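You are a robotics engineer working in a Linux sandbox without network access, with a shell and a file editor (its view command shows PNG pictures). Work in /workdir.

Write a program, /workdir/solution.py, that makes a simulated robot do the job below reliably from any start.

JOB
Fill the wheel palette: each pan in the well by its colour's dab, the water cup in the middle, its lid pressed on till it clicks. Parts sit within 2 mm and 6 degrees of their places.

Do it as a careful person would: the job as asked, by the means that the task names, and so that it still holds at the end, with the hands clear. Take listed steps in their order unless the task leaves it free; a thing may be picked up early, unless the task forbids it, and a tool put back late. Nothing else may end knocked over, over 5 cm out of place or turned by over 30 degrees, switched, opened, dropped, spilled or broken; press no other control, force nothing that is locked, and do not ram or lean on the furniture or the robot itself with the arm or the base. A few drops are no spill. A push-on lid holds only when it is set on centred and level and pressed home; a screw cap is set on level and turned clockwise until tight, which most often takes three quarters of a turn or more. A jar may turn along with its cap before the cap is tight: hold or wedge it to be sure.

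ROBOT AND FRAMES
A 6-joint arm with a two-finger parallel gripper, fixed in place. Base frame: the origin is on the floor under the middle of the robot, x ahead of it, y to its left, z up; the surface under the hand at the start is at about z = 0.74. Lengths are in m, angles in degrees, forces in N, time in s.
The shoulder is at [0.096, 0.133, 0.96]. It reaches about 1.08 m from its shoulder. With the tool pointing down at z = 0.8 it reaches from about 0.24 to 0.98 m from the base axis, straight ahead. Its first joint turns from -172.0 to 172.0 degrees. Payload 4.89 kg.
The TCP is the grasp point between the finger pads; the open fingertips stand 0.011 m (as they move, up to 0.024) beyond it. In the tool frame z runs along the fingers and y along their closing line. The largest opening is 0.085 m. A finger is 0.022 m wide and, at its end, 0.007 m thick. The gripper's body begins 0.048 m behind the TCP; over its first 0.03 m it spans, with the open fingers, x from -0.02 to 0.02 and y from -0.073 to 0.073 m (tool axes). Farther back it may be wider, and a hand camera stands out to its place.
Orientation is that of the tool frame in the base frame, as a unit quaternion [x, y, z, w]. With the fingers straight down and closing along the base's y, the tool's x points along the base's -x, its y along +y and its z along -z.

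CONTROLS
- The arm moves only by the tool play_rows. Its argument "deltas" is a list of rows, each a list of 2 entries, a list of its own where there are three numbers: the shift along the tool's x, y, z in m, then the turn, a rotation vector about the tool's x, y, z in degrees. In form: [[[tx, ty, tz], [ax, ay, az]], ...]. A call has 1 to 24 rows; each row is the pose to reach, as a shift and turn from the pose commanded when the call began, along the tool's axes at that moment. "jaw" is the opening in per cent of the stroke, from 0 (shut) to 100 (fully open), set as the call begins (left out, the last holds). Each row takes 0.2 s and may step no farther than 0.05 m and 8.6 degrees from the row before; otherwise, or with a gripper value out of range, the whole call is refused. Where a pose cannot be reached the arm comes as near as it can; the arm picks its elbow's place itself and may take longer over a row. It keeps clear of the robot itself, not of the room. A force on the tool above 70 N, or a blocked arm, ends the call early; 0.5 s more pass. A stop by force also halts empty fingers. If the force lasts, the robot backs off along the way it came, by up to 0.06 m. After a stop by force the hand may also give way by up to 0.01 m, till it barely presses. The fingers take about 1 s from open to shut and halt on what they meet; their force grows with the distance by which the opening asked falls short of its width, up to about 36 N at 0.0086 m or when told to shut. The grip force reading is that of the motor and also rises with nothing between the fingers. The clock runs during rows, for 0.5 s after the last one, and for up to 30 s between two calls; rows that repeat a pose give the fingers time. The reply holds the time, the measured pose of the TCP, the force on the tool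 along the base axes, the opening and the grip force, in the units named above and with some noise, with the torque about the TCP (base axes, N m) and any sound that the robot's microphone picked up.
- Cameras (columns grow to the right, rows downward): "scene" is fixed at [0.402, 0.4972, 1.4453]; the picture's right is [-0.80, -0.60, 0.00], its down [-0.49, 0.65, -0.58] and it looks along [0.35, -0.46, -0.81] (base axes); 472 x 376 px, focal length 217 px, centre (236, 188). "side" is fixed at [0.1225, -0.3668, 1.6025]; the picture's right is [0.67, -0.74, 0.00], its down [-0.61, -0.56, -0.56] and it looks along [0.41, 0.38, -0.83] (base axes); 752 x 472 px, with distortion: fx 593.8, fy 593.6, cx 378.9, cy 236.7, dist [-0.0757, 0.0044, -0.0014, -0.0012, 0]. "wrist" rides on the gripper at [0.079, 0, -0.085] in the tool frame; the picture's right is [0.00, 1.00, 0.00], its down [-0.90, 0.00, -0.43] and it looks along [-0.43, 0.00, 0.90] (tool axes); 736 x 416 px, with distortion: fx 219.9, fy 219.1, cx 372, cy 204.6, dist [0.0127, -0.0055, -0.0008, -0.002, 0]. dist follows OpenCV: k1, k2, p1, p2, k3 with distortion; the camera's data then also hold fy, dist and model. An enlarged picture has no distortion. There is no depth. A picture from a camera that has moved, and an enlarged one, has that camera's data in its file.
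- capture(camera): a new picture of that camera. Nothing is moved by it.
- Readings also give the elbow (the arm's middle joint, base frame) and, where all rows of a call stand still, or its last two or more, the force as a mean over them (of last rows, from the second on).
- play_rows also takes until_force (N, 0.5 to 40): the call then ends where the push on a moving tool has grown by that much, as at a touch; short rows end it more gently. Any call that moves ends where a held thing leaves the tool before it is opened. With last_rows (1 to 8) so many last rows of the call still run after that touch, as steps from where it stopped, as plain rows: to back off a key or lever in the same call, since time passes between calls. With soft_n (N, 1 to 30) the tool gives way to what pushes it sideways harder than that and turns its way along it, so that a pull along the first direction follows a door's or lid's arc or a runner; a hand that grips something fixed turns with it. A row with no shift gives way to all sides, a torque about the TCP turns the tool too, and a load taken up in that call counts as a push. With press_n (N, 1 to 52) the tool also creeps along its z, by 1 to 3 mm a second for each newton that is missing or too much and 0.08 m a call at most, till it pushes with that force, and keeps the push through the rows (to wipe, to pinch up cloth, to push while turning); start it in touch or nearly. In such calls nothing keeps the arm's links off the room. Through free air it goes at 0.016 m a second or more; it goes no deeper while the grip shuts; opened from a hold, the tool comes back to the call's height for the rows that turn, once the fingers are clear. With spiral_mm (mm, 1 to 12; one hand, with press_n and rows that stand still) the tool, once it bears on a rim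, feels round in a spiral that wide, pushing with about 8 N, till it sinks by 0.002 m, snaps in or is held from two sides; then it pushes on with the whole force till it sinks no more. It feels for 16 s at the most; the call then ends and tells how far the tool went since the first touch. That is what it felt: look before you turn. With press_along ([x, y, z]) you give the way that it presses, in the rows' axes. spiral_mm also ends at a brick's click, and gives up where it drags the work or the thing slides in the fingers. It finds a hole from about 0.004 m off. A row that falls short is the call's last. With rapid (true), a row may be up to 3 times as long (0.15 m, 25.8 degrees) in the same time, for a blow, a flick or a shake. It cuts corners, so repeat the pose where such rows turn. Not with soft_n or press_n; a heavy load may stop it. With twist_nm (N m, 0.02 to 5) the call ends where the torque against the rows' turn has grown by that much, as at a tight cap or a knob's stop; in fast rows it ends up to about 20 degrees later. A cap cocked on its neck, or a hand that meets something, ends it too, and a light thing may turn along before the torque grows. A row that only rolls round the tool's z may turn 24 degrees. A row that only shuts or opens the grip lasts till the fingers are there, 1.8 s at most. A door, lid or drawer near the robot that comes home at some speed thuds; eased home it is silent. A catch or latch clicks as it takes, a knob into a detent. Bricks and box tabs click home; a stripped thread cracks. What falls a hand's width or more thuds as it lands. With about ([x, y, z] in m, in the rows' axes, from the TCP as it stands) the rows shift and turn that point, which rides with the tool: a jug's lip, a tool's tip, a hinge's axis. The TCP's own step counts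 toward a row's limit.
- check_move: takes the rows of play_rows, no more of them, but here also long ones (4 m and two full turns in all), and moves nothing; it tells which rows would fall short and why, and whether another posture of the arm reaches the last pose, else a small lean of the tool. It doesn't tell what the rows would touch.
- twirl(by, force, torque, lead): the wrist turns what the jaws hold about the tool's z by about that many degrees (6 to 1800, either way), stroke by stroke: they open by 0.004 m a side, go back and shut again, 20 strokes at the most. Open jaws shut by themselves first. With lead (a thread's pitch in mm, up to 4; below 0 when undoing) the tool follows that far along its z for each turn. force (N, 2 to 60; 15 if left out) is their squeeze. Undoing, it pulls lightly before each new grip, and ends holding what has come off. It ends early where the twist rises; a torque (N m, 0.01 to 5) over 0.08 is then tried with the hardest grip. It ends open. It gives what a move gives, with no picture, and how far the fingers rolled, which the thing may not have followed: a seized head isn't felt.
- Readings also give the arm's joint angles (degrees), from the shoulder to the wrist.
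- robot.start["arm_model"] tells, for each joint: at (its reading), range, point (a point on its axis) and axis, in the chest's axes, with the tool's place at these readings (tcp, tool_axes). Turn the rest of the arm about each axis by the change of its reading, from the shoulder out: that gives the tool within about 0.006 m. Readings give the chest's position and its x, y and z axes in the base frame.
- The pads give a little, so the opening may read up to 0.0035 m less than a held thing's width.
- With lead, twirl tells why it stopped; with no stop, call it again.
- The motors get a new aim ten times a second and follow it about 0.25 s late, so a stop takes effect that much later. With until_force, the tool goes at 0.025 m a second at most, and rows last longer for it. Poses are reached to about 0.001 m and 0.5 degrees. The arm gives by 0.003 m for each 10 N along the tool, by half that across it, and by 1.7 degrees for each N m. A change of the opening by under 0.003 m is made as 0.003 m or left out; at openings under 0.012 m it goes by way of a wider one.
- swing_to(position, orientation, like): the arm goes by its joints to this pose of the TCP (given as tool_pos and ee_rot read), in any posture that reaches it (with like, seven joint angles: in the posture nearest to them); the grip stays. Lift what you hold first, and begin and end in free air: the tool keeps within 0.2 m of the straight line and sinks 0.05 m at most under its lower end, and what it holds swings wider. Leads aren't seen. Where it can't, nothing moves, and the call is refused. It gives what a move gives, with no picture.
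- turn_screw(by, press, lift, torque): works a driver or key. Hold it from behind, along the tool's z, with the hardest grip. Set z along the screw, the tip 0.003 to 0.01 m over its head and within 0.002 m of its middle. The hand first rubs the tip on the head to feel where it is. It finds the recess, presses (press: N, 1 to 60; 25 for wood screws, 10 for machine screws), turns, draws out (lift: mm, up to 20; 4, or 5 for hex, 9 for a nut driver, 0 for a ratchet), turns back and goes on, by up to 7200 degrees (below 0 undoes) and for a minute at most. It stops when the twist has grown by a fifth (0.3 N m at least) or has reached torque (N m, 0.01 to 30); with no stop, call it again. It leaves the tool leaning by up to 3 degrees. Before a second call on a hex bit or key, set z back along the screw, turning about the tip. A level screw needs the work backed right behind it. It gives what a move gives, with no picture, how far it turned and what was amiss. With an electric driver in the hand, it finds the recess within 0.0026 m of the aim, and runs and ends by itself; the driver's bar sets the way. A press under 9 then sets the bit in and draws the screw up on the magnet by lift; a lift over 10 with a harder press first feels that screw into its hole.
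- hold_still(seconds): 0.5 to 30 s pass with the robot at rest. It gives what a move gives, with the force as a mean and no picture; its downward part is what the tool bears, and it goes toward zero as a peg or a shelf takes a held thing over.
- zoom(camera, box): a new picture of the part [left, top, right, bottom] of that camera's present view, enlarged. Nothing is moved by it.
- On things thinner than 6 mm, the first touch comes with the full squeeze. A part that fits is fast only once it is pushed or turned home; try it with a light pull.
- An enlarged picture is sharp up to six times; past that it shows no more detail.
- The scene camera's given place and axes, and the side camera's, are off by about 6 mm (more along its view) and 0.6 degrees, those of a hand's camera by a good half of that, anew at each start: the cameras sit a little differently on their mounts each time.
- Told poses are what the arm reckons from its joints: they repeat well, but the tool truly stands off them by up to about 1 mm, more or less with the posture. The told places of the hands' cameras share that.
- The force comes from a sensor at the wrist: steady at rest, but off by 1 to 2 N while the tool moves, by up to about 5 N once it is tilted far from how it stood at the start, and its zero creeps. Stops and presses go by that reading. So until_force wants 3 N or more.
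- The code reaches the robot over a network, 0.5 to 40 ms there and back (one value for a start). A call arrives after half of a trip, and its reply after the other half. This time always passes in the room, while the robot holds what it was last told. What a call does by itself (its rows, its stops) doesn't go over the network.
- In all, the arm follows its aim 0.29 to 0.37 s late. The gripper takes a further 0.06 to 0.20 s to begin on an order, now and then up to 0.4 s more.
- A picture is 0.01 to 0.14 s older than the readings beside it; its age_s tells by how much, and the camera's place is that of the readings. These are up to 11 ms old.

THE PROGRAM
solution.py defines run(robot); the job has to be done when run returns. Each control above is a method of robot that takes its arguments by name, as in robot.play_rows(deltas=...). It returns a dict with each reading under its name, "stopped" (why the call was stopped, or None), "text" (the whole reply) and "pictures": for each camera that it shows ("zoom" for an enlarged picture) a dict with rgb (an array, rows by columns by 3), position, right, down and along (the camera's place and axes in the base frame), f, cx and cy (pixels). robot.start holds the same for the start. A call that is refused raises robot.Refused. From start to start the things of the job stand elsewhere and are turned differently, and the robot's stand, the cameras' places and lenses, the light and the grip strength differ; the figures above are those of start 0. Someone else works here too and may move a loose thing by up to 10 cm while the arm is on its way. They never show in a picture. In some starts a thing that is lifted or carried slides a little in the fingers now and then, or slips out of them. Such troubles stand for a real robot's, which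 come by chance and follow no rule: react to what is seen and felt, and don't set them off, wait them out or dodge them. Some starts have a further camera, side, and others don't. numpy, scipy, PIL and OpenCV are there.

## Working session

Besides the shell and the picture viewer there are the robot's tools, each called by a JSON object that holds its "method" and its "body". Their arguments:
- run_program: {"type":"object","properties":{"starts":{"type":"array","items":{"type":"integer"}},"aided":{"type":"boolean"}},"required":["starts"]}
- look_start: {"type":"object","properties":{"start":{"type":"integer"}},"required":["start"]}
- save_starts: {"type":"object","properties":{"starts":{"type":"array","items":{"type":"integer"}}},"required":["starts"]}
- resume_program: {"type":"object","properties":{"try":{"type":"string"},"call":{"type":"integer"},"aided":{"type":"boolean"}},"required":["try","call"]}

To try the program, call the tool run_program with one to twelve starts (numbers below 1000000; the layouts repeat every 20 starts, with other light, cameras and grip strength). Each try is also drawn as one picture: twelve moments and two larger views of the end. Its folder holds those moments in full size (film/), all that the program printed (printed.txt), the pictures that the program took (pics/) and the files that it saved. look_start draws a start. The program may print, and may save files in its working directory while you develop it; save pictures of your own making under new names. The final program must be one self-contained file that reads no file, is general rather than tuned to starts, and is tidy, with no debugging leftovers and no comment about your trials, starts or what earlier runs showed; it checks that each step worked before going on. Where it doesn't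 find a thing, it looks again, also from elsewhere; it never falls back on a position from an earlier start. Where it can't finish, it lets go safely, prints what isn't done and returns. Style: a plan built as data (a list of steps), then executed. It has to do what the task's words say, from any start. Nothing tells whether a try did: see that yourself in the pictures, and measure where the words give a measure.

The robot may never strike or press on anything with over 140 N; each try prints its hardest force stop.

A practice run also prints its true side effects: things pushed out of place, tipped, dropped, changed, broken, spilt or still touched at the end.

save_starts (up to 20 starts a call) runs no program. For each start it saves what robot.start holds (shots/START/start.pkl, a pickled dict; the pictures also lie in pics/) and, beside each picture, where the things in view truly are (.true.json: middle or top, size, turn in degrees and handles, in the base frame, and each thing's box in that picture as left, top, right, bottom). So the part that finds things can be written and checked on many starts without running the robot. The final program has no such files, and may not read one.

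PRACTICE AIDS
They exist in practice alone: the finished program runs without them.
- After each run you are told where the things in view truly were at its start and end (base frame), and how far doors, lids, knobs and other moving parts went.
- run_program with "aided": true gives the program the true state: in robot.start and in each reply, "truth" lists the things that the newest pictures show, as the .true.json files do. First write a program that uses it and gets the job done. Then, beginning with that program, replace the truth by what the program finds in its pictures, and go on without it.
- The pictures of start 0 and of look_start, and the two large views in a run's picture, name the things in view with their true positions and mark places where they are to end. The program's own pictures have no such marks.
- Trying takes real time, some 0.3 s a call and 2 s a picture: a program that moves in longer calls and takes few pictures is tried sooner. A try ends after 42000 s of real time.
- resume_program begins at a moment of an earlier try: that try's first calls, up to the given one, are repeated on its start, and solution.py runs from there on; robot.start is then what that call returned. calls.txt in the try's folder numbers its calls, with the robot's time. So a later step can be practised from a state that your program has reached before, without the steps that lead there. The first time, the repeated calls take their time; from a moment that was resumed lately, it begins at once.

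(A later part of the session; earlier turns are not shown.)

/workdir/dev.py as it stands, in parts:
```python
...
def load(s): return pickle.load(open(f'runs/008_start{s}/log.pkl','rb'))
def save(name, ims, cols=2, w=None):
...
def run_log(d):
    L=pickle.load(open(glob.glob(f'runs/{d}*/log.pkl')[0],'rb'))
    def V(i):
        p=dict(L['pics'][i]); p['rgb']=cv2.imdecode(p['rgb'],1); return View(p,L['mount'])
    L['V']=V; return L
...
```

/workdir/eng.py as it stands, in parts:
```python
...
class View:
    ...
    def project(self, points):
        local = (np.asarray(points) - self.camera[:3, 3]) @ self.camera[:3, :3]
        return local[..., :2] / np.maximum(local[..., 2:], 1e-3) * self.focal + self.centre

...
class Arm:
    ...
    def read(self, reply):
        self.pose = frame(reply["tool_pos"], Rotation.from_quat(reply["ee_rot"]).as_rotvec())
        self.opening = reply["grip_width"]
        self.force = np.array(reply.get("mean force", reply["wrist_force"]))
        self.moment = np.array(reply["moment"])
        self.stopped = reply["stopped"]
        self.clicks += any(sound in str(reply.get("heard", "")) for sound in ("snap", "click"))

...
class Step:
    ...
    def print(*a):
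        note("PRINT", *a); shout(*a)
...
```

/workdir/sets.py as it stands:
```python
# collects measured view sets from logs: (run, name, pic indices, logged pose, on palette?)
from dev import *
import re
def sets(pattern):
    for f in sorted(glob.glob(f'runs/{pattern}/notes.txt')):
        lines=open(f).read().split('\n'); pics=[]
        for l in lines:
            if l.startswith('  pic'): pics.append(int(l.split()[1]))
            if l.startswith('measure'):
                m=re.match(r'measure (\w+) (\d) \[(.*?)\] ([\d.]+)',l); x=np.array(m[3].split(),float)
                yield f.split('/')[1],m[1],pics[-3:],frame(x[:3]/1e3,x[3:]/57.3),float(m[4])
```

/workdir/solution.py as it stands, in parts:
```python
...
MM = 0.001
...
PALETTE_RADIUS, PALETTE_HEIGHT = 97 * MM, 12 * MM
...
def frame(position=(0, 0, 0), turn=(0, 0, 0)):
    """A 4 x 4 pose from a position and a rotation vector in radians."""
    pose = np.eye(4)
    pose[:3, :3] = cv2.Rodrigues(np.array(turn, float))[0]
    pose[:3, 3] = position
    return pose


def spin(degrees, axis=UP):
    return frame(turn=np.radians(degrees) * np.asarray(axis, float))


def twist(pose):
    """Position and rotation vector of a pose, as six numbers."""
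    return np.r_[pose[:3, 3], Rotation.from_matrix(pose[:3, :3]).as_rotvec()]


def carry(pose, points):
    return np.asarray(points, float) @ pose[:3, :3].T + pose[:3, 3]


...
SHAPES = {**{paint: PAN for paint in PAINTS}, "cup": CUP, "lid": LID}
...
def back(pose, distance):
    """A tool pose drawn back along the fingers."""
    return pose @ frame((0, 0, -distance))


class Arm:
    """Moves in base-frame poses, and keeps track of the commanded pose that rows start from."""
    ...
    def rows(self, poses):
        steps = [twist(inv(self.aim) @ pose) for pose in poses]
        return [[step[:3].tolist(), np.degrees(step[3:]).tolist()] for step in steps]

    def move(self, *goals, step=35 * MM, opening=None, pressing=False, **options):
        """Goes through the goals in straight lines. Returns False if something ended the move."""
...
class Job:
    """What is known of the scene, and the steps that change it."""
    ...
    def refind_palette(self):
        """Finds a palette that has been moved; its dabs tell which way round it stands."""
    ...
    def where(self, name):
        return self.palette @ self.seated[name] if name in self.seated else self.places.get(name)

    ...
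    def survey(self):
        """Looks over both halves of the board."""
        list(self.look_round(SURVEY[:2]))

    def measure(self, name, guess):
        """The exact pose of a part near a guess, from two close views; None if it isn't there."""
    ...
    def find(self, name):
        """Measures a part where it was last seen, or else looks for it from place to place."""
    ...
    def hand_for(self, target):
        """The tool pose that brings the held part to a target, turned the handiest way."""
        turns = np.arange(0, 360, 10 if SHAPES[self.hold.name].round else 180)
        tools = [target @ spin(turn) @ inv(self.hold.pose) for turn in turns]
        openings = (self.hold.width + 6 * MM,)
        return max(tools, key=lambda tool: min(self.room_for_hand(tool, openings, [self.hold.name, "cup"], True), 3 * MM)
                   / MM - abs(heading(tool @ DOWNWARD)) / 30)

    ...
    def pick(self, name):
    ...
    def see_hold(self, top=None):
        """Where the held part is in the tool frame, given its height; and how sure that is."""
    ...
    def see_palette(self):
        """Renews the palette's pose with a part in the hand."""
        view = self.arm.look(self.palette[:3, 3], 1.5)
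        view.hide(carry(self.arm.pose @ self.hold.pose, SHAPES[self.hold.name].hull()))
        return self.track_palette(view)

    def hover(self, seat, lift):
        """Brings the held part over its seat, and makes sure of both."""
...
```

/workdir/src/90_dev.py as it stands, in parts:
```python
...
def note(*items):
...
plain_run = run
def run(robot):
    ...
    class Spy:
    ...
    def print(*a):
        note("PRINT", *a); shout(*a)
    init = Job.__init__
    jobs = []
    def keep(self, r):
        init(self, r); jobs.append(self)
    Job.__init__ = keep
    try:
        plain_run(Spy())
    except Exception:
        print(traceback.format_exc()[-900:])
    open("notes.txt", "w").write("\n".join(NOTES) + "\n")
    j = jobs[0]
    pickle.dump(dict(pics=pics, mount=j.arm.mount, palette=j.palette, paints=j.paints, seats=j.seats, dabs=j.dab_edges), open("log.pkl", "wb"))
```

```bash
cd /workdir; grep -v "  pic" runs/011_start23/notes.txt | sed -n '/STEP press/,$p' | grep -v "^press" | cut -c1-170
```

```text
STEP press the lid on the cup  #345
measure lid 3 [733.72 -347.75 757.82 12.51 0.21 0.00] 0.850 dz -2.576 12.508  #351
seat lid [94.83 -324.22 -40.18 12.44 0.20 -0.05] 12.508  #351
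grip lid 16.256 -74.673 0.050 0.007  #353
confirm [0.43 0.14 0.00 -0.00 -0.00 -0.00] 0.933  #355
held 0.051 [0.20 0.05 0.76 0.31 0.05 -0.25]  #358
  STOP stopped in row 4: the held thing left the tool; th None t 443.600 [0.7213, -0.3088, 0.8324] [0.8, -0.2, 0.3] 0.041  #360
PRINT press the lid on the cup: it isn't between the fingers  #362
track [0.33 0.28 -0.40 -0.07 -0.01 -0.00] 1.000  #364
measure lid 3 [679.86 -390.35 753.40 -0.02 0.58 -0.00] 0.867 dz -6.596 0.578  #377
seat lid [40.61 -367.06 -44.61 0.00 -0.01 -0.05] 0.000  #377
grip lid 12.800 -0.000 0.050 0.007  #379
confirm [-0.35 0.06 -0.00 0.00 0.00 0.00] 0.950  #381
held 0.051 [0.39 -0.09 -0.25 0.11 0.00 0.11]  #384
track [-0.55 -0.20 0.52 0.02 -0.03 0.03] 1.000  #387
in hand [-0.10 -0.42 -0.00 0.00 0.00 0.00] 0.850  #388
  STOP stopped in row 5: the force on the tool changed by None t 489.600 [0.6389, -0.0236, 0.8216] [0.8, 0.3, 1.2] 0.051  #394
lid on [-0.03 -0.47 -10.78 -0.21 0.14 -0.27] [0.80 0.30 1.20] 0  #394
measure lid 3 [639.85 -23.77 809.23 0.13 0.64 -0.00] 1.000 dz 48.721 0.655  #419
seat lid [1.47 -0.22 10.72 -0.02 0.02 -0.08] 0.000  #419
PRINT press the lid on the cup: it doesn't sit in its place  #419
track [1.33 0.16 -0.51 -0.02 0.04 0.00] 1.000  #421
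measure lid 3 [639.86 -23.83 809.38 0.16 0.75 -0.00] 0.982 dz 49.379 0.767  #427
seat lid [0.12 -0.46 11.38 -0.00 -0.01 -0.08] 0.000  #427
grip lid 12.748 0.001 0.050 0.007  #429
confirm [-0.23 0.20 -0.00 0.00 0.00 0.00] 0.983  #431
held 0.051 [0.37 0.08 0.26 -0.00 0.00 -0.00]  #434
track [-0.25 -0.32 0.53 0.02 -0.03 0.00] 1.000  #437
in hand [-0.04 -0.46 -0.00 0.00 0.00 0.00] 0.883  #438
  STOP stopped in row 5: the force on the tool changed by None t 556.100 [0.64, -0.0231, 0.8221] [0.9, 0.1, 1.5] 0.051  #442
lid on [-0.13 0.15 -10.75 0.37 -0.32 -0.38] [0.90 0.10 1.50] 0  #442
  STOP stopped in row 11: the force on the tool changed b None t 569.800 [0.6395, -0.0239, 0.822] [0.7, 0.8, 1.1] 0.000  #449
measure lid 3 [641.10 -23.57 809.17 0.02 0.48 -0.00] 0.988 dz 48.639 0.485  #469
seat lid [1.63 0.13 10.64 -0.02 0.02 -0.08] 0.000  #469
PRINT press the lid on the cup: it doesn't sit in its place  #469
track [1.32 -0.22 -0.50 -0.02 0.03 -0.01] 1.000  #471
measure lid 3 [641.09 -23.67 809.33 0.24 0.75 -0.00] 0.982 dz 49.300 0.782  #477
seat lid [0.27 0.24 11.30 -0.00 -0.01 -0.07] 0.000  #477
grip lid 12.777 0.002 0.050 0.007  #479
confirm [-0.16 0.11 -0.00 0.00 0.00 0.00] 0.983  #481
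held 0.051 [0.18 0.15 -0.19 -0.00 0.00 0.34]  #484
track [-0.22 -0.08 0.52 0.03 -0.03 0.02] 1.000  #487
in hand [-0.16 -0.34 -0.00 0.00 0.00 0.00] 0.967  #488
  STOP stopped in row 6: the force on the tool changed by None t 624.900 [0.6408, -0.024, 0.8219] [1.1, 0.4, 1.2] 0.051  #491
lid on [0.10 -0.32 -10.98 0.03 0.02 0.43] [1.10 0.40 1.20] 0  #491
measure lid 3 [641.59 -24.35 809.20 0.25 0.55 -0.00] 0.994 dz 48.645 0.604  #517
seat lid [1.02 -0.34 10.64 -0.03 0.02 -0.08] 0.000  #517
PRINT press the lid on the cup: it doesn't sit in its place  #517
track [1.78 0.10 -0.50 -0.03 0.02 0.02] 1.000  #519
PRINT not done: press the lid on the cup  #519
STEP take the hand away  #519
```

```bash
cd /workdir; for s in 29 33 36; do echo == $s; grep -v "  pic" runs/011_start$s/notes.txt | grep -B7 -A3 "passed its" | cut -c1-190; done; echo; grep -h -A30 "lid on" runs/011_start31/notes.txt | grep -v pic | cut -c1-150 | head -14; grep -v "  pic" runs/011_start23/notes.txt | grep "^press" | head -16 | cut -c1-120
```

```text
== 29
press [-0.77 0.25 -7.22 0.00 -0.00 0.11] [-1.94 -0.16 15.14] 0  #484
press [-0.77 0.15 -7.12 0.00 -0.00 0.11] [-0.94 -0.14 18.67] 0  #485
press [-0.87 0.25 -6.82 0.00 -0.00 0.11] [-0.90 -0.56 21.05] 0  #486
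press [-1.17 0.25 -6.72 0.00 -0.00 0.11] [-1.61 -0.57 25.23] 0  #487
press [-1.47 0.35 -6.92 0.00 -0.00 0.11] [-2.71 -0.60 29.47] 0  #488
press [-1.67 0.35 -6.72 0.00 0.11 0.23] [-3.72 -0.52 33.56] 0  #489
press [-1.77 0.55 -6.62 0.00 0.11 0.23] [-5.02 -0.22 37.65] 0  #490
  STOP stopped in row 6: the force on the tool passed its snap t 644.400 [0.7401, 0.128, 0.8214] [-2.6, 2.1, 6.4] 0.000  #491
press [-0.37 0.75 0.58 -0.23 0.34 0.11] [-7.64 1.90 37.52] 1  #491
measure lid 3 [740.78 126.47 798.88 0.02 0.49 -0.00] 0.966 dz 38.600 0.491  #498
seat lid [1.07 -0.78 0.60 0.01 -0.04 -0.10] 0.000  #498
== 33
press [-1.01 -0.16 -6.51 0.00 0.46 0.11] [-2.15 0.15 20.06] 0  #385
press [-1.21 -0.26 -6.41 0.00 0.46 0.11] [-3.08 0.59 24.81] 0  #386
press [-1.11 -0.46 -6.31 0.00 0.46 0.11] [-2.42 2.03 29.17] 0  #387
press [-1.31 -0.76 -6.01 0.00 0.46 0.11] [-3.01 2.32 33.72] 0  #388
press [-1.51 -0.96 -5.91 0.00 0.46 0.11] [-3.31 2.28 36.04] 0  #389
press [-1.61 -0.96 -5.81 0.11 0.34 0.00] [-2.79 0.98 40.19] 0  #390
press [-1.51 -1.26 -5.21 0.11 0.46 0.00] [-4.26 0.56 44.34] 0  #391
  STOP stopped in row 2: the force on the tool passed its snap t 522.700 [0.6408, -0.0241, 0.822] [-0.9, -0.6, 4.2] 0.000  #392
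press [-1.31 -0.76 0.49 -0.11 0.46 0.11] [-2.17 -0.34 3.35] 1  #392
press [-1.71 -0.76 0.79 -0.11 0.34 0.11] [-1.90 -0.13 6.59] 1  #393
press [-1.81 -0.86 0.99 -0.11 0.34 0.11] [-2.93 0.18 11.37] 1  #394
== 36
press [-0.31 0.47 -7.09 0.23 0.23 -0.11] [0.54 -0.05 11.26] 0  #388
press [-0.41 0.17 -6.89 0.11 0.11 -0.11] [1.13 1.71 15.88] 0  #389
press [-0.71 0.27 -6.69 0.23 0.23 -0.11] [-0.04 0.64 20.73] 0  #390
press [-1.11 -0.03 -6.79 0.11 0.23 0.00] [-0.43 2.07 25.66] 0  #391
press [-1.31 -0.03 -6.69 0.11 0.34 0.00] [-2.01 2.48 30.68] 0  #392
press [-1.41 -0.03 -6.59 0.11 0.34 0.00] [-2.76 2.66 35.43] 0  #393
press [-1.41 0.47 -5.89 0.11 0.46 0.00] [-4.04 3.12 38.55] 0  #394
  STOP stopped in row 1: the force on the tool passed its snap t 511.200 [0.5898, 0.0756, 0.8217] [0.7, -1.2, 3.6] 0.000  #395
press [-0.51 0.27 0.31 0.11 0.46 -0.11] [0.92 0.76 3.12] 1  #395
press [-0.91 0.27 0.51 0.11 0.46 -0.11] [-0.46 0.84 9.05] 1  #396
press [-1.01 0.37 0.71 0.11 0.46 -0.11] [-2.05 1.15 13.97] 1  #397

STEP press the lid on the cup  #408
measure lid 3 [717.47 -350.12 757.81 11.91 -0.14 0.00] 0.822 dz -3.249 11.905  #414
seat lid [77.68 -325.87 -41.09 11.85 -0.03 -0.03] 11.905  #414
grip lid 16.026 -74.673 0.050 0.007  #416
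confirm [-0.26 0.01 0.00 -0.00 0.00 -0.00] 0.950  #418
held 0.051 [0.36 -0.45 0.36 0.18 0.03 -0.10]  #421
track [0.06 -0.21 -0.25 0.00 0.00 0.00] 1.000  #424
in hand [-1.04 0.21 -0.00 0.00 -0.00 0.00] 0.950  #425
  STOP stopped in row 5: the force on the tool changed by None t 538.100 [0.6404, -0.0234, 0.8215] [2.3, 1.0, -0.1] 0.051  #427
lid on [0.18 0.25 -9.77 0.05 -0.09 -0.40] [2.30 1.00 -0.10] 0  #427
  STOP stopped in row 11: the force on the tool changed b None t 550.200 [0.6398, -0.0249, 0.8233] [1.9, 0.7, 0.5] 0.000  #433
press [-0.35 -0.45 -0.59 0.23 0.11 0.00] [-0.83 -0.04 4.17] 0  #434
press [-1.25 -0.45 -0.09 0.23 0.00 0.00] [-1.29 0.07 8.77] 0  #435
press [-1.35 -0.45 0.11 0.23 -0.11 0.00] [-1.55 0.24 13.04] 0  #436
press [-0.23 -0.25 0.51 0.23 -0.34 0.23] [-1.23 0.25 6.14] 0  #401
press [-0.43 -0.05 0.71 0.00 -0.11 0.34] [-1.76 -0.63 11.27] 0  #402
press [-0.63 -0.05 0.81 0.00 -0.23 0.34] [-2.26 -0.85 15.55] 0  #403
press [-0.83 -0.05 0.91 0.00 -0.23 0.34] [-3.26 -0.29 20.38] 0  #404
press [-0.73 -0.25 1.01 0.00 -0.34 0.23] [-2.50 0.81 24.76] 0  #405
press [-0.93 -0.45 1.11 0.00 -0.34 0.23] [-3.70 0.98 29.55] 0  #406
press [-1.23 -0.65 1.11 0.00 -0.34 0.23] [-4.48 1.38 34.14] 0  #407
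press [-1.43 -0.75 1.11 0.00 -0.34 0.23] [-5.55 1.93 38.89] 0  #408
press [-1.73 -0.85 1.21 0.00 -0.46 0.23] [-6.40 1.99 43.65] 0  #409
press [-1.83 -0.85 1.41 0.11 -0.46 0.23] [-6.09 0.77 47.76] 0  #410
press [-2.13 -0.85 1.51 0.11 -0.46 0.23] [-7.11 1.04 52.29] 0  #411
press [-2.43 -0.85 1.31 0.23 -0.34 0.23] [-7.61 1.20 55.03] 0  #412
press [-0.13 -0.19 0.43 -0.11 0.11 0.11] [-1.53 0.12 4.62] 0  #450
press [-0.33 -0.29 0.53 -0.11 0.11 0.11] [-2.63 0.37 9.36] 0  #451
press [-0.53 -0.39 0.73 -0.11 0.11 0.11] [-3.80 0.74 14.11] 0  #452
press [-0.63 -0.39 0.83 -0.11 0.11 0.11] [-4.42 0.90 16.63] 0  #453
```

```bash
cd /workdir; for s in 29 30 36; do echo == $s; grep -v "  pic" runs/011_start$s/notes.txt | grep -B5 -A6 "has slid" | cut -c1-170; done
```

```text
== 29
grip orange 12.384 -41.602 0.020 0.007  #57
confirm [0.01 -0.15 0.00 0.00 0.00 -0.31] 1.000  #59
held 0.020 [-0.02 -0.23 0.05 -0.04 -0.11 -0.29]  #62
track [-0.08 0.14 -0.14 -0.01 0.03 0.02] 1.000  #65
in hand [0.30 -0.60 -0.00 0.00 -0.00 -0.20] 0.385  #66
PRINT put the orange pan in its well: it has slid in the fingers  #66
  STOP stopped in row 11: the force on the tool changed b None t 91.400 [0.7835, 0.3573, 0.7781] [-0.3, 0.8, 1.7] 0.020  #68
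track [-0.05 0.00 -0.10 -0.04 -0.08 0.01] 1.000  #73
measure orange 3 [783.78 357.72 760.65 0.75 0.11 -179.88] 1.000 dz 0.213 0.483  #79
seat orange [-176.07 205.30 -7.79 0.01 0.00 -139.98] 0.000  #79
grip orange 12.799 0.136 0.020 0.007  #81
confirm [0.17 -0.25 0.00 0.00 0.00 -0.21] 1.000  #83
--
grip red 12.506 29.353 0.020 0.007  #111
confirm [0.08 0.09 0.00 0.00 -0.00 0.20] 0.969  #113
held 0.020 [0.28 0.02 -0.29 -0.00 -0.00 -0.01]  #116
track [-0.03 0.18 -0.03 -0.03 -0.03 -0.01] 0.997  #119
in hand [-0.38 0.58 -0.00 -0.00 0.00 -0.01] 0.308  #120
PRINT put the red pan in its well: it has slid in the fingers  #120
  STOP stopped in row 11: the force on the tool changed b None t 162.800 [0.7842, 0.3574, 0.7776] [0.6, 0.7, 1.8] 0.020  #122
track [0.11 0.24 -0.31 0.03 -0.02 0.02] 1.000  #127
measure red 3 [783.62 358.07 761.03 0.10 0.10 -179.85] 1.000 dz 0.688 0.087  #133
seat red [-17.64 230.76 -7.31 0.02 -0.00 -179.96] 0.000  #133
grip red 12.798 0.159 0.020 0.007  #135
confirm [0.57 -0.09 -0.00 0.00 0.00 -0.19] 0.906  #137
== 30
grip cup 12.800 -0.000 0.044 0.007  #432
confirm [-0.18 0.11 -0.00 0.00 0.00 0.00] 1.000  #434
held 0.043 [0.05 -0.29 0.29 0.34 0.00 -0.34]  #437
track [-0.18 0.12 0.19 -0.18 -0.06 -0.01] 1.000  #440
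in hand [-1.84 0.83 0.00 -0.00 0.00 0.00] 0.550  #441
PRINT put the water cup in the middle: it has slid in the fingers  #441
  STOP stopped in row 10: the force on the tool changed b None t 548.700 [0.6296, -0.124, 0.7908] [-0.2, 0.1, 0.1] 0.043  #443
track [-0.45 -0.37 -0.57 -0.07 -0.08 -0.02] 1.000  #447
measure cup 3 [629.51 -123.59 788.74 0.05 0.46 0.00] 0.994 dz 28.255 0.462  #453
seat cup [-59.15 -149.68 -7.78 0.00 -0.02 -0.03] 0.000  #453
grip cup 12.800 0.000 0.044 0.007  #455
confirm [0.25 -0.12 -0.00 -0.00 0.00 0.00] 1.000  #457
== 36
grip purple 12.345 45.463 0.020 0.007  #278
confirm [-0.15 -0.19 0.00 0.00 -0.00 0.36] 1.000  #280
held 0.020 [-0.28 0.02 -0.09 0.15 -0.06 0.34]  #283
track [-0.78 0.24 0.01 0.05 -0.20 -0.07] 1.000  #286
in hand [-0.22 0.14 -0.00 -0.00 0.00 0.02] 0.385  #287
PRINT put the purple pan in its well: it has slid in the fingers  #287
  STOP stopped in row 12: the force on the tool changed b None t 364.900 [0.53, 0.2258, 0.7774] [-0.3, -1.0, 1.5] 0.020  #289
track [0.75 -0.09 -0.22 -0.06 -0.00 0.06] 1.000  #294
measure purple 3 [530.67 225.56 759.97 1.08 0.23 -179.76] 1.000 dz -0.187 0.707  #300
seat purple [97.51 -23.79 -8.22 0.00 0.01 60.24] 0.000  #300
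grip purple 12.797 0.252 0.020 0.007  #302
confirm [0.04 0.14 0.00 0.00 0.00 0.05] 1.000  #304
```

```bash
cd /workdir; for d in runs/009* runs/010* runs/011*; do echo "== ${d:5}"; grep -v "  pic" $d/notes.txt | sed -n '/STEP press/,$p' | grep -E "^(in hand|lid on|press|track)|snap" | awk '/^lid on/{print prev; print; n=0} /^press/{n++; if(n==1) print} /snap/{print substr(last,1,90), "<-before snap"} {prev=$0; if($1=="press") last=$0}' | cut -c1-110 | head -4; done
```

```text
== 009_start0
in hand [0.47 -0.52 0.00 -0.00 -0.00 0.00] 0.500
lid on [0.26 0.12 -1.61 0.22 -0.38 0.05] [0.80 -0.30 3.10] 0
press [-0.87 -0.06 0.42 0.00 0.11 0.11] [-0.63 -0.13 4.24] 0
press [-1.27 0.04 0.92 0.11 0.00 0.11] [-1.28 -0.87 11.62] 0 <-before snap
== 010_start1
in hand [0.08 0.02 -0.00 -0.00 0.00 -0.00] 0.967  #372
lid on [-0.08 -0.38 -10.04 -0.09 -0.14 0.11] [-0.40 0.90 0.80] 0  #379
press [-0.19 0.20 -1.06 -0.11 -0.11 0.11] [-0.45 -0.82 4.50] 0  #386
press [-0.79 0.00 -0.86 -0.11 -0.11 0.11] [-1.28 -0.80 9.01] 0  #387 <-before snap
== 010_start2
in hand [0.43 -0.34 0.00 0.00 -0.00 -0.00] 0.950  #587
lid on [-0.19 -0.09 -1.18 -0.15 -0.28 -0.23] [0.30 -0.50 1.30] 0  #590
press [0.22 -0.23 0.02 0.11 -0.00 -0.11] [-0.17 0.24 4.29] 0  #597
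press [-0.58 -0.23 0.62 0.23 -0.11 -0.11] [-1.36 0.03 15.85] 0  #600 <-before snap
== 010_start3
== 010_start4
in hand [0.39 0.12 0.00 0.00 0.00 0.00] 0.950  #1111
lid on [0.10 -0.22 1.71 0.28 -0.31 -0.07] [-0.39 -0.68 1.46] 0  #1115
press [-0.21 -0.32 3.48 0.23 0.34 0.11] [-0.37 0.20 0.23] 0  #1122
in hand [0.16 0.18 0.00 -0.00 -0.00 0.00] 0.867  #1303
== 010_start5
in hand [0.37 0.28 0.00 0.00 -0.00 -0.00] 0.833  #369
lid on [-0.38 -0.02 -1.09 0.10 0.01 -0.08] [-1.40 0.37 6.30] 0  #372
press [-0.50 -0.01 -0.61 0.11 -0.11 -0.34] [-0.89 0.56 4.31] 0  #379
press [-1.20 -0.51 -0.01 0.23 -0.23 -0.34] [-1.96 0.89 12.28] 0  #381 <-before snap
== 010_start6
in hand [-0.75 0.09 -0.00 0.00 0.00 0.00] 0.767  #356
lid on [-1.26 0.08 -5.00 0.35 -0.06 0.03] [-0.80 0.10 0.30] 0  #358
press [0.00 -0.02 -0.29 -0.23 0.11 -0.11] [-0.24 1.59 4.13] 0  #365
press [-0.50 -0.32 0.31 -0.23 -0.00 -0.11] [-0.51 2.05 11.96] 0  #367 <-before snap
== 010_start7
in hand [0.62 -0.62 0.00 0.00 -0.00 0.00] 0.967  #756
lid on [0.06 0.14 -1.18 0.14 -0.02 0.14] [0.00 0.60 0.40] 0  #763
press [-0.50 -0.34 0.84 0.11 -0.11 -0.11] [-0.58 0.13 6.38] 0  #770
press [-0.70 -0.34 1.14 0.11 -0.23 -0.23] [-1.19 0.95 15.59] 0  #772 <-before snap
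== 010_start8
== 011_start23
in hand [-0.10 -0.42 -0.00 0.00 0.00 0.00] 0.850  #388
lid on [-0.03 -0.47 -10.78 -0.21 0.14 -0.27] [0.80 0.30 1.20] 0  #394
press [-0.23 -0.25 0.51 0.23 -0.34 0.23] [-1.23 0.25 6.14] 0  #401
in hand [-0.04 -0.46 -0.00 0.00 0.00 0.00] 0.883  #438
== 011_start28
in hand [0.05 -0.08 0.00 0.00 -0.00 -0.00] 0.900  #387
lid on [-0.59 0.18 -0.81 0.36 -0.10 0.37] [-0.59 0.03 5.99] 0  #391
press [-0.16 -0.34 0.10 -0.11 0.11 -0.11] [-0.86 0.59 5.28] 0  #398
press [-0.56 -0.34 0.30 -0.11 -0.00 -0.11] [-1.68 0.58 9.38] 0  #399 <-before snap
== 011_start29
in hand [-0.57 0.46 -0.00 -0.00 0.00 0.00] 0.733  #471
lid on [-0.99 0.00 -5.96 -0.01 -0.27 -0.36] [-0.30 0.20 2.20] 0  #473
press [-0.47 0.45 -7.92 0.00 0.11 0.11] [-1.07 -0.26 4.28] 0  #481
press [-1.77 0.55 -6.62 0.00 0.11 0.23] [-5.02 -0.22 37.65] 0  #490 <-before snap
== 011_start30
in hand [-0.19 0.37 -0.00 0.00 0.00 0.00] 0.950  #496
lid on [0.03 -0.05 -1.67 0.07 0.08 0.15] [0.10 0.40 1.00] 0  #499
press [-0.47 -0.12 -0.53 -0.34 -0.11 0.11] [-0.23 -0.10 4.15] 0  #506
press [-0.57 -0.22 0.17 -0.23 -0.34 0.11] [-0.93 0.30 15.04] 0  #509 <-before snap
== 011_start31
in hand [-1.04 0.21 -0.00 0.00 -0.00 0.00] 0.950  #425
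lid on [0.18 0.25 -9.77 0.05 -0.09 -0.40] [2.30 1.00 -0.10] 0  #427
press [-0.35 -0.45 -0.59 0.23 0.11 0.00] [-0.83 -0.04 4.17] 0  #434
press [-1.15 -0.45 0.21 0.23 -0.11 0.00] [-0.52 -0.15 15.52] 0  #437 <-before snap
== 011_start33
in hand [0.75 -1.03 0.00 -0.00 -0.00 -0.00] 0.800  #371
lid on [-1.17 0.09 -6.36 0.05 -0.19 0.08] [0.70 0.00 1.10] 0  #374
press [0.29 -0.16 -7.31 -0.11 0.46 0.11] [-0.92 0.63 4.03] 0  #381
press [-1.51 -1.26 -5.21 0.11 0.46 0.00] [-4.26 0.56 44.34] 0  #391 <-before snap
== 011_start35
in hand [0.03 0.38 -0.00 0.00 0.00 0.00] 0.883  #393
lid on [-0.43 0.11 -1.38 0.02 0.12 -0.20] [0.50 -0.20 1.10] 0  #396
press [-0.25 -0.07 -0.57 0.11 -0.23 0.23] [-0.77 0.37 4.57] 0  #403
press [-0.85 -0.37 -0.07 0.23 -0.34 0.23] [-2.19 0.82 16.07] 0  #406 <-before snap
== 011_start36
in hand [0.00 -0.41 0.00 0.00 -0.00 -0.00] 0.850  #375
lid on [-0.53 -0.25 -5.92 -0.06 -0.05 -0.13] [0.10 -1.50 1.30] 0  #379
press [-0.01 0.47 -7.79 0.11 0.23 -0.11] [0.21 0.35 4.04] 0  #386
press [-1.41 0.47 -5.89 0.11 0.46 0.00] [-4.04 3.12 38.55] 0  #394 <-before snap
```

```bash
cd /workdir; cat > t16.py <<'EOF'
from sets import *
L=run_log('011_start23')
S=[s for s in sets('011_start23') if s[1]=='lid']
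ims=[]
for k in (0,1,2):
    r,n,p,pose,sh=S[k]; print(p)
    for i in p:
        v=L['V'](i); c=v.project(pose[:3,3]); 
        ims.append(255*(cv2.getRectSubPix(v.rgb,(330,330),tuple(map(float,c)))/255)**0.6)
save('a',ims,3,440)
EOF
python t16.py
```

```text
[119, 120, 121]
[129, 130, 131]
[136, 137, 138]
```

View /workdir/v/a.png

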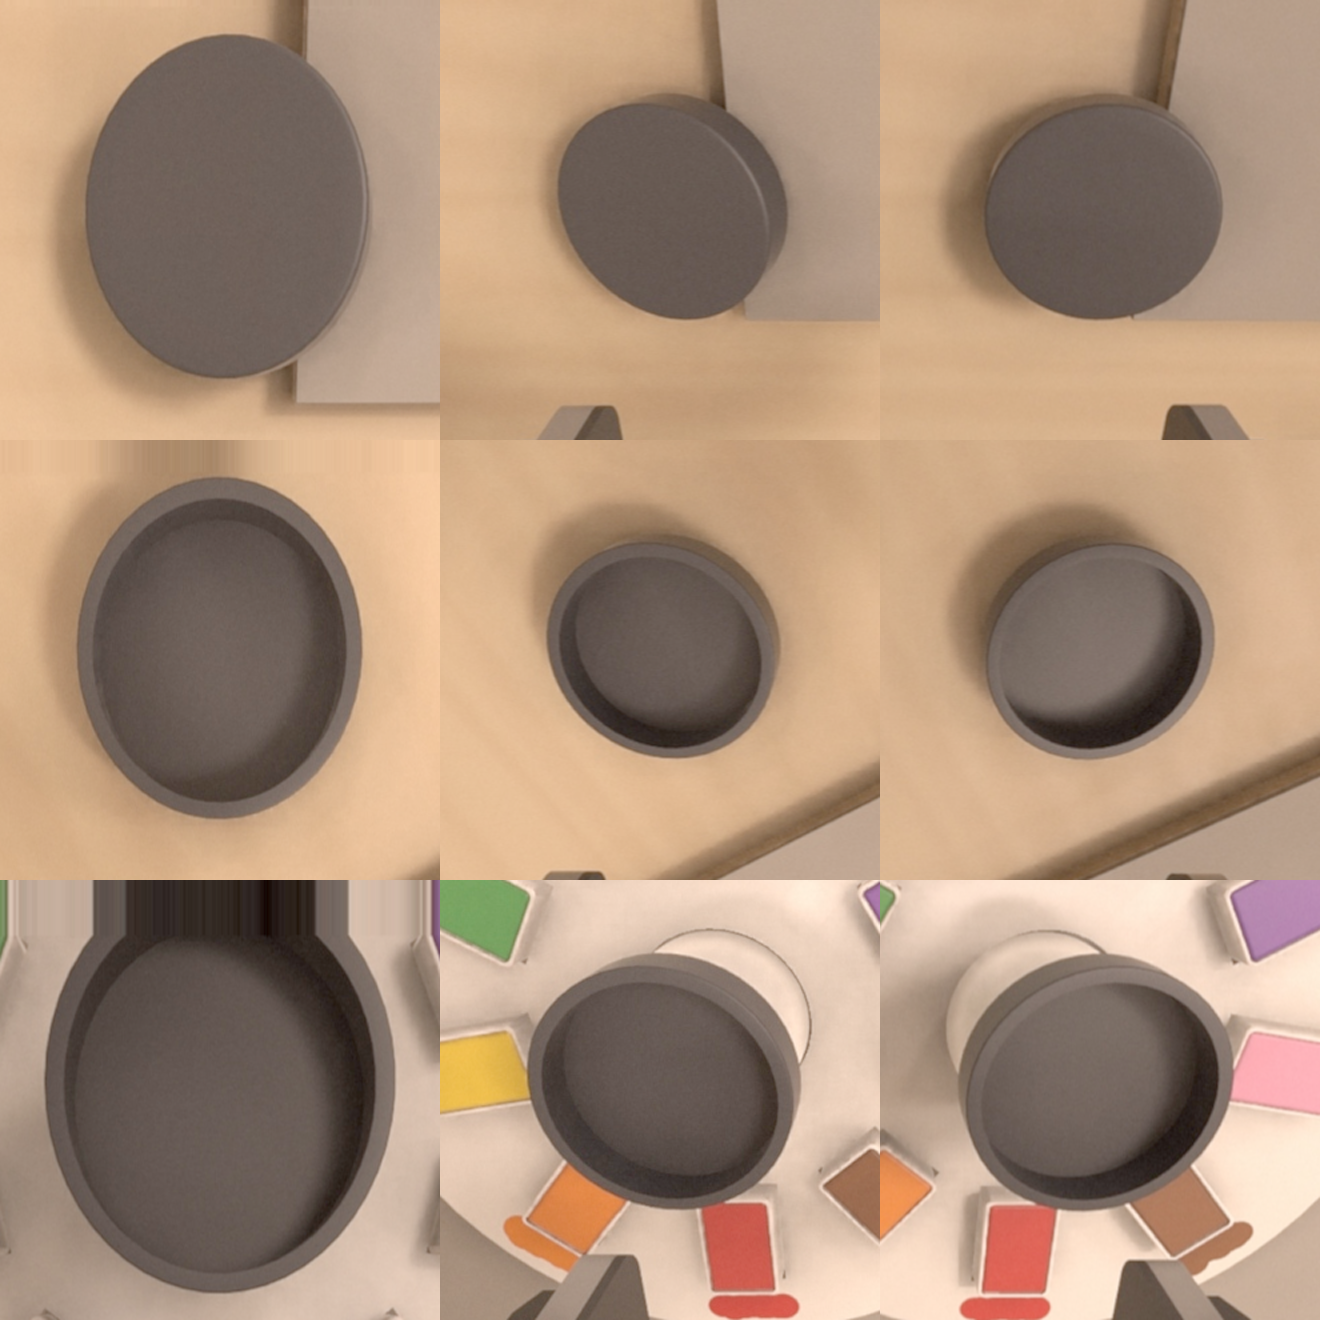

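```bash
cd /workdir; sed -n '354,363p' runs/011_start23/calls.txt | cut -c1-260; grep -v "  pic" runs/011_start29/notes.txt | grep -B3 -A6 "left the tool" | cut -c1-170; cat > t16.py <<'EOF'
from sets import *
ims=[]
for r,idx in (('011_start29',None),('011_start36',None),('011_start30',None)):
    L=run_log(r); lines=open(f'runs/{r}/notes.txt').read().split('\n'); k=0
    for i,l in enumerate(lines):
        if l.startswith('in hand'):
            bad='slid' in lines[i+1]
            if bad or (k==0 and r[-1]=='9'): ims.append(L['V'](int(lines[i-1].split()[1])).rgb); print(r,l)
            k+=1
save('a',ims,3,490)
EOF
python t16.py
```

```text
354 435.4 s play_rows
355 435.4 s zoom
356 436.6 s play_rows
357 438.7 s play_rows
358 440.7 s play_rows
359 442.1 s play_rows
360 443.6 s play_rows
361 445.6 s play_rows
362 447.2 s play_rows
363 451.3 s play_rows
grip red 12.798 0.159 0.020 0.007  #135
confirm [0.57 -0.09 -0.00 0.00 0.00 -0.19] 0.906  #137
held 0.020 [0.35 -0.45 0.49 -0.23 0.11 0.03]  #140
  STOP stopped in row 7: the held thing left the tool; th None t 189.600 [0.7925, 0.24, 0.8063] [-0.1, 0.6, 1.0] 0.010  #142
PRINT put the red pan in its well: it isn't between the fingers  #144
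track [-0.13 -0.20 -0.00 0.00 -0.01 -0.01] 1.000  #146
measure red 2 [788.91 296.07 760.69 0.37 1.50 -179.86] 1.000 dz 0.349 0.987  #152
seat red [-12.36 168.96 -7.66 0.00 -0.00 -179.97] 0.000  #152
grip red 12.799 0.142 0.020 0.007  #154
confirm [-0.10 -0.43 0.00 0.00 0.00 -0.00] 1.000  #156
011_start29 in hand [-0.89 0.22 -0.00 0.00 -0.00 -0.11] 0.654  #37
011_start29 in hand [0.30 -0.60 -0.00 0.00 -0.00 -0.20] 0.385  #66
011_start29 in hand [-0.38 0.58 -0.00 -0.00 0.00 -0.01] 0.308  #120
011_start36 in hand [-0.22 0.14 -0.00 -0.00 0.00 0.02] 0.385  #287
011_start30 in hand [-1.84 0.83 0.00 -0.00 0.00 0.00] 0.550  #441
```

View /workdir/v/a.png

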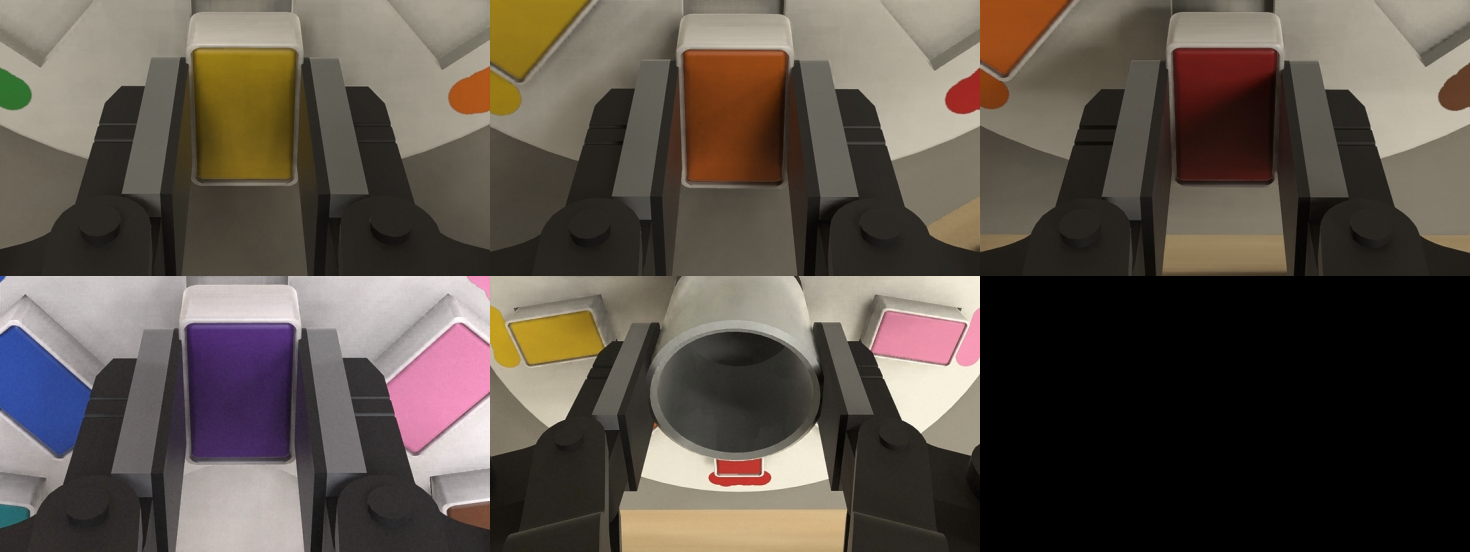

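```bash
cd /workdir; cat src/00* src/10* src/20* src/30* src/35* src/40* > base.py; cat base.py > solution.py; cat >> solution.py <<'EOF'
def lid(r):
    return [(np.round(np.array(t.get('middle',t.get('centre')))*1000,1).tolist()) for t in r.get('truth',[]) if 'lid' in t['name']]
def run(robot):
    arm=Arm(robot); print(lid(robot.start), robot.start['finger_force'])
    start=arm.aim
    for k in range(1,9):
        r=robot.play_rows(deltas=arm.rows([frame((0,0,0.012*min(k,2)))@frame((0,-0.006*max(0,k-2),0))@start])); arm.read(r)
        arm.aim=arm.pose
        print(k,r['t'],r['tool_pos'],r['grip_width'],r['finger_force'],r['stopped'],r.get('heard'),lid(r))
        if r['grip_width']<0.045: break
    r=robot.capture(camera='wrist'); print(lid(r))
EOF
```

```text
(no output)
```

{"method": "resume_program", "body": {"try": "011_start23", "call": 358, "aided": true}}

```text
start 23: the program crashed; ended at 441 s after 0 calls; force stops 0; side effects: paint lid is still touched; picture: runs/012_start23/film.png
truly, at the start (base frame, m): red watercolour pan middle [0.566, 0.122, 0.754], turned -127.0 degrees; orange watercolour pan middle [0.531, -0.27, 0.754], turned -42.0 degrees; yellow watercolour pan middle [0.648, 0.271, 0.754], turned -4.0 degrees; green watercolour pan middle [0.583, -0.161, 0.754], turned 171.0 degrees; teal watercolour pan middle [0.718, 0.176, 0.754], turned -44.0 degrees; blue watercolour pan middle [0.562, 0.263, 0.754], turned -67.0 degrees; purple watercolour pan middle [0.577, -0.244, 0.754], turned -104.0 degrees; pink watercolour pan middle [0.533, 0.179, 0.754], turned -23.0 degrees; brown watercolour pan middle [0.637, 0.139, 0.754], turned -58.0 degrees; water cup middle [0.752, -0.223, 0.768], turned 130.0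 degrees; cup lid middle [0.734, -0.347, 0.751], turned 96.0 degrees; wheel palette middle [0.639, -0.024, 0.754], turned -90.0 degrees; palette project board middle [0.644, -0.024, 0.744], turned -90.0 degrees; palette leaflet middle [0.904, -0.073, 0.873], turned -90.0 degrees; painting cloth middle [0.661, 0.457, 0.76], its own corners [[0.643, 0.454, 0.741], [0.602, 0.376, 0.747], [0.706, 0.427, 0.741], [0.755, 0.563, 0.758]], 29% lying open
truly, at the end (base frame, m): red watercolour pan middle [0.701, -0.024, 0.762], turned -180.0 degrees; orange watercolour pan middle [0.687, -0.064, 0.762], turned -40.0 degrees; yellow watercolour pan middle [0.65, -0.085, 0.762], turned -80.0 degrees; green watercolour pan middle [0.608, -0.077, 0.762], turned -120.0 degrees; teal watercolour pan middle [0.581, -0.045, 0.762], turned 20.0 degrees; blue watercolour pan middle [0.581, -0.003, 0.762], turned -20.0 degrees; purple watercolour pan middle [0.608, 0.03, 0.762], turned 120.0 degrees; pink watercolour pan middle [0.65, 0.038, 0.762], turned 80.0 degrees; brown watercolour pan middle [0.687, 0.016, 0.762], turned 40.0 degrees; water cup middle [0.639, -0.024, 0.776], turned 129.0 degrees; cup lid middle [0.734, -0.347, 0.751], turned 96.0 degrees; palette leaflet middle [0.906, -0.074, 0.873], turned -90.0 degrees; palette project board middle [0.644, -0.024, 0.744], turned -90.0 degrees; wheel palette middle [0.639, -0.024, 0.754], turned -90.0 degrees
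Traceback (most recent call last):
  File "solution.py", line 596, in run
    arm=Arm(robot); print(lid(robot.start), robot.start['finger_force'])
  File "solution.py", line 506, in __init__
    self.lens = robot.start["pictures"]["wrist"]
                ~~~~~~~~~~~~~~~~~~~~~~~^^^^^^^^^
KeyError: 'wrist'
```

```bash
cd /workdir; sed -i "s/    arm=Arm(robot); print/    import os; print(os.path.exists('\/workdir\/runs')); robot.start['pictures']=robot.capture(camera='wrist')['pictures']; arm=Arm(robot); print/" solution.py; sed -i "s/arm.aim=arm.pose$/arm.aim=arm.pose; r2=robot.capture(camera='wrist'); r['truth']=r2['truth']/" solution.py; tail -12 solution.py | cut -c1-150
```

```text
def lid(r):
    return [(np.round(np.array(t.get('middle',t.get('centre')))*1000,1).tolist()) for t in r.get('truth',[]) if 'lid' in t['name']]
def run(robot):
    import os; print(os.path.exists('/workdir/runs')); robot.start['pictures']=robot.capture(camera='wrist')['pictures']; arm=Arm(robot); print(lid(ro
    start=arm.aim
    for k in range(1,9):
        r=robot.play_rows(deltas=arm.rows([frame((0,0,0.012*min(k,2)))@frame((0,-0.006*max(0,k-2),0))@start])); arm.read(r)
        arm.aim=arm.pose; r2=robot.capture(camera='wrist'); r['truth']=r2['truth']
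        print(k,r['t'],r['tool_pos'],r['grip_width'],r['finger_force'],r['stopped'],r.get('heard'),lid(r))
        if r['grip_width']<0.045: break
    r=robot.capture(camera='wrist'); print(lid(r))
```

{"method": "resume_program", "body": {"try": "011_start23", "call": 358, "aided": true}}

```text
start 23: the program ran to its end; ended at 448 s after 18 calls; force stops 0; side effects: paint lid is still touched; picture: runs/013_start23/film.png
truly, at the start (base frame, m): red watercolour pan middle [0.566, 0.122, 0.754], turned -127.0 degrees; orange watercolour pan middle [0.531, -0.27, 0.754], turned -42.0 degrees; yellow watercolour pan middle [0.648, 0.271, 0.754], turned -4.0 degrees; green watercolour pan middle [0.583, -0.161, 0.754], turned 171.0 degrees; teal watercolour pan middle [0.718, 0.176, 0.754], turned -44.0 degrees; blue watercolour pan middle [0.562, 0.263, 0.754], turned -67.0 degrees; purple watercolour pan middle [0.577, -0.244, 0.754], turned -104.0 degrees; pink watercolour pan middle [0.533, 0.179, 0.754], turned -23.0 degrees; brown watercolour pan middle [0.637, 0.139, 0.754], turned -58.0 degrees; water cup middle [0.752, -0.223, 0.768], turned 130.0 degrees; cup lid middle [0.734, -0.347, 0.751], turned 96.0 degrees; wheel palette middle [0.639, -0.024, 0.754], turned -90.0 degrees; palette project board middle [0.644, -0.024, 0.744], turned -90.0 degrees; palette leaflet middle [0.904, -0.073, 0.873], turned -90.0 degrees; painting cloth middle [0.661, 0.457, 0.76], its own corners [[0.643, 0.454, 0.741], [0.602, 0.376, 0.747], [0.706, 0.427, 0.741], [0.755, 0.563, 0.758]], 29% lying open
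truly, at the end (base frame, m): red watercolour pan middle [0.701, -0.024, 0.762], turned -180.0 degrees; orange watercolour pan middle [0.687, -0.064, 0.762], turned -40.0 degrees; yellow watercolour pan middle [0.65, -0.085, 0.762], turned -80.0 degrees; green watercolour pan middle [0.608, -0.077, 0.762], turned -120.0 degrees; teal watercolour pan middle [0.581, -0.045, 0.762], turned 20.0 degrees; blue watercolour pan middle [0.581, -0.003, 0.762], turned -20.0 degrees; purple watercolour pan middle [0.608, 0.03, 0.762], turned 120.0 degrees; pink watercolour pan middle [0.65, 0.038, 0.762], turned 80.0 degrees; brown watercolour pan middle [0.687, 0.016, 0.762], turned 40.0 degrees; water cup middle [0.639, -0.024, 0.776], turned 129.0 degrees; cup lid middle [0.734, -0.383, 0.774], turned 96.0 degrees; palette leaflet middle [0.906, -0.074, 0.873], turned -90.0 degrees; palette project board middle [0.644, -0.024, 0.744], turned -90.0 degrees; wheel palette middle [0.639, -0.024, 0.754], turned -90.0 degrees
True
[[734.0, -347.0, 751.0]] 18.6
1 441.6 [0.7338, -0.3505, 0.7824] 0.0509 18.3 None None [[734.0, -347.0, 763.0]]
2 442.4 [0.7345, -0.3499, 0.7947] 0.0509 18.1 None None [[734.0, -346.0, 775.0]]
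3 443.3 [0.7336, -0.3569, 0.7946] 0.0509 19.1 None None [[733.0, -353.0, 775.0]]
4 444.1 [0.7347, -0.3623, 0.795] 0.0509 18.4 None None [[734.0, -359.0, 775.0]]
5 445.0 [0.7335, -0.369, 0.7947] 0.0509 18.6 None None [[733.0, -365.0, 775.0]]
6 445.8 [0.7345, -0.3743, 0.7948] 0.0509 19.0 None None [[734.0, -371.0, 775.0]]
7 446.7 [0.7337, -0.3803, 0.7952] 0.0509 18.5 None None [[733.0, -377.0, 776.0]]
8 447.5 [0.7346, -0.3863, 0.7939] 0.0509 18.4 None None [[734.0, -383.0, 774.0]]
[[734.0, -383.0, 774.0]]
```

```bash
cd /workdir; python - <<'EOF'
s=open('src/90_dev.py').read()
s=s.replace('''    try:
        plain_run(Spy())''','''    try:
        if "wrist" not in robot.start.get("pictures", {}):
            robot.start["pictures"] = robot.capture(camera="wrist")["pictures"]
        globals().get("experiment", plain_run)(Spy())''')
s+='''

def restore(robot, folder, seated):
    import pickle
    log = pickle.load(open(f"/workdir/runs/{folder}/log.pkl", "rb"))
    job = Job(robot)
    job.arm.mount, job.palette, job.paints, job.seats, job.dab_edges = (log[k] for k in ("mount", "palette", "paints", "seats", "dabs"))
    job.board = frame(job.palette[:3, 3] + (5 * MM, 0, -PALETTE_HEIGHT))
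    job.seated = {name: job.seats[name] for name in list(SHAPES)[:seated]}
    return job
'''
open('src/90_dev.py','w').write(s)
EOF
grep "STEP press" runs/011_start33/notes.txt runs/011_start36/notes.txt runs/011_start29/notes.txt; grep -v "  pic" runs/011_start33/notes.txt | grep -A12 "measure cup" | tail -14 | cut -c1-120
mkdir -p exp; cat > exp/lid1.py <<'EOF'


def experiment(robot):
    job = restore(robot, "011_start33", 10)
    arm = job.arm
    job.refind_palette()
    cup = job.measure("cup", job.where("cup"))
    note("cup", twist(inv(job.where("cup")) @ cup))
    job.survey()
    job.find("lid")
    job.pick("lid")
    job.hover(job.seats["lid"], 20 * MM)
    home = job.hand_for(job.palette @ job.seats["lid"])
    foot = carry(job.hold.pose, (0, 0, -12 * MM))
    def at(e, x, z, lean):
        return home @ frame((e[0] + x * MM, e[1], -z * MM)) @ frame(foot) @ spin(-lean, (0, 1, 0)) @ frame(-foot)
    for e in MM * np.array([(0, 0), (1, 0), (-1, 0), (0, 1), (0, -1), (.7, .7), (-.7, .7), (.7, -.7), (-.7, -.7), (0, 0), (0, 1.6), (0, -1.6), (1.6, 0), (-1.6, 0)]):
        arm.move(at(e, 2.2, 17, 5))
        arm.move(at(e, 2.2, 13, 5), step=2 * MM)
        out = [e / MM]
        for goal in (at(e, 2.2, 9.5, 5), at(e, -1.2, 9.5, 5), at(e, -1.2, 7, 0), at(e, -0.3, 3, 0)):
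            ok = arm.move(goal, step=0.7 * MM, until_force=4)
            out += ["ok" if ok else "STOP", (carry(inv(home) @ arm.pose, foot) - foot) / MM, norm(arm.force)]
        note("TRY", *out)
        arm.move(back(arm.aim, 6 * MM), step=2 * MM)
        arm.move(back(home, 20 * MM), step=4 * MM)
        job.see_hold()
    job.see_palette()
EOF
cat src/*.py exp/lid1.py > solution.py
```

```text
runs/011_start33/notes.txt:STEP press the lid on the cup  #354
runs/011_start36/notes.txt:STEP press the lid on the cup  #358
runs/011_start29/notes.txt:STEP press the lid on the cup  #454
probe [0.00 0.00] err 0.169 off [0.11 0.04 0.41 0.17 0.00 0.11] F [-0.05 -0.31 3.70]  #346
measure cup 3 [639.08 -23.27 796.14 0.13 0.13 0.00] 0.994 dz 35.622 0.186  #354
seat cup [-0.48 0.06 -0.38 -0.06 0.00 0.00] 0.000  #354
STEP press the lid on the cup  #354
measure lid 3 [690.27 -341.78 758.93 15.54 0.15 0.00] 0.881 dz -1.594 15.538  #360
seat lid [50.72 -318.49 -39.26 15.48 0.15 0.00] 15.538  #360
grip lid 17.257 -90.021 0.050 0.007  #362
confirm [-0.35 -0.03 -0.00 0.00 -0.00 0.00] 1.000  #364
held 0.050 [-0.30 -0.05 -0.31 -0.20 0.26 0.14]  #367
track [-0.07 -0.00 0.27 -0.01 -0.00 -0.03] 1.000  #370
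in hand [0.75 -1.03 0.00 -0.00 -0.00 -0.00] 0.800  #371
  STOP stopped in row 8: the force on the tool changed by None t 489.900 [0.6393, -0.024, 0.8174] [0.7, 0.0, 1.1] 0.050 
lid on [-1.17 0.09 -6.36 0.05 -0.19 0.08] [0.70 0.00 1.10] 0  #374
  STOP stopped in row 7: the force on the tool changed by None t 501.200 [0.6391, -0.0234, 0.8302] [0.8, 0.3, 1.2] 0.000
```

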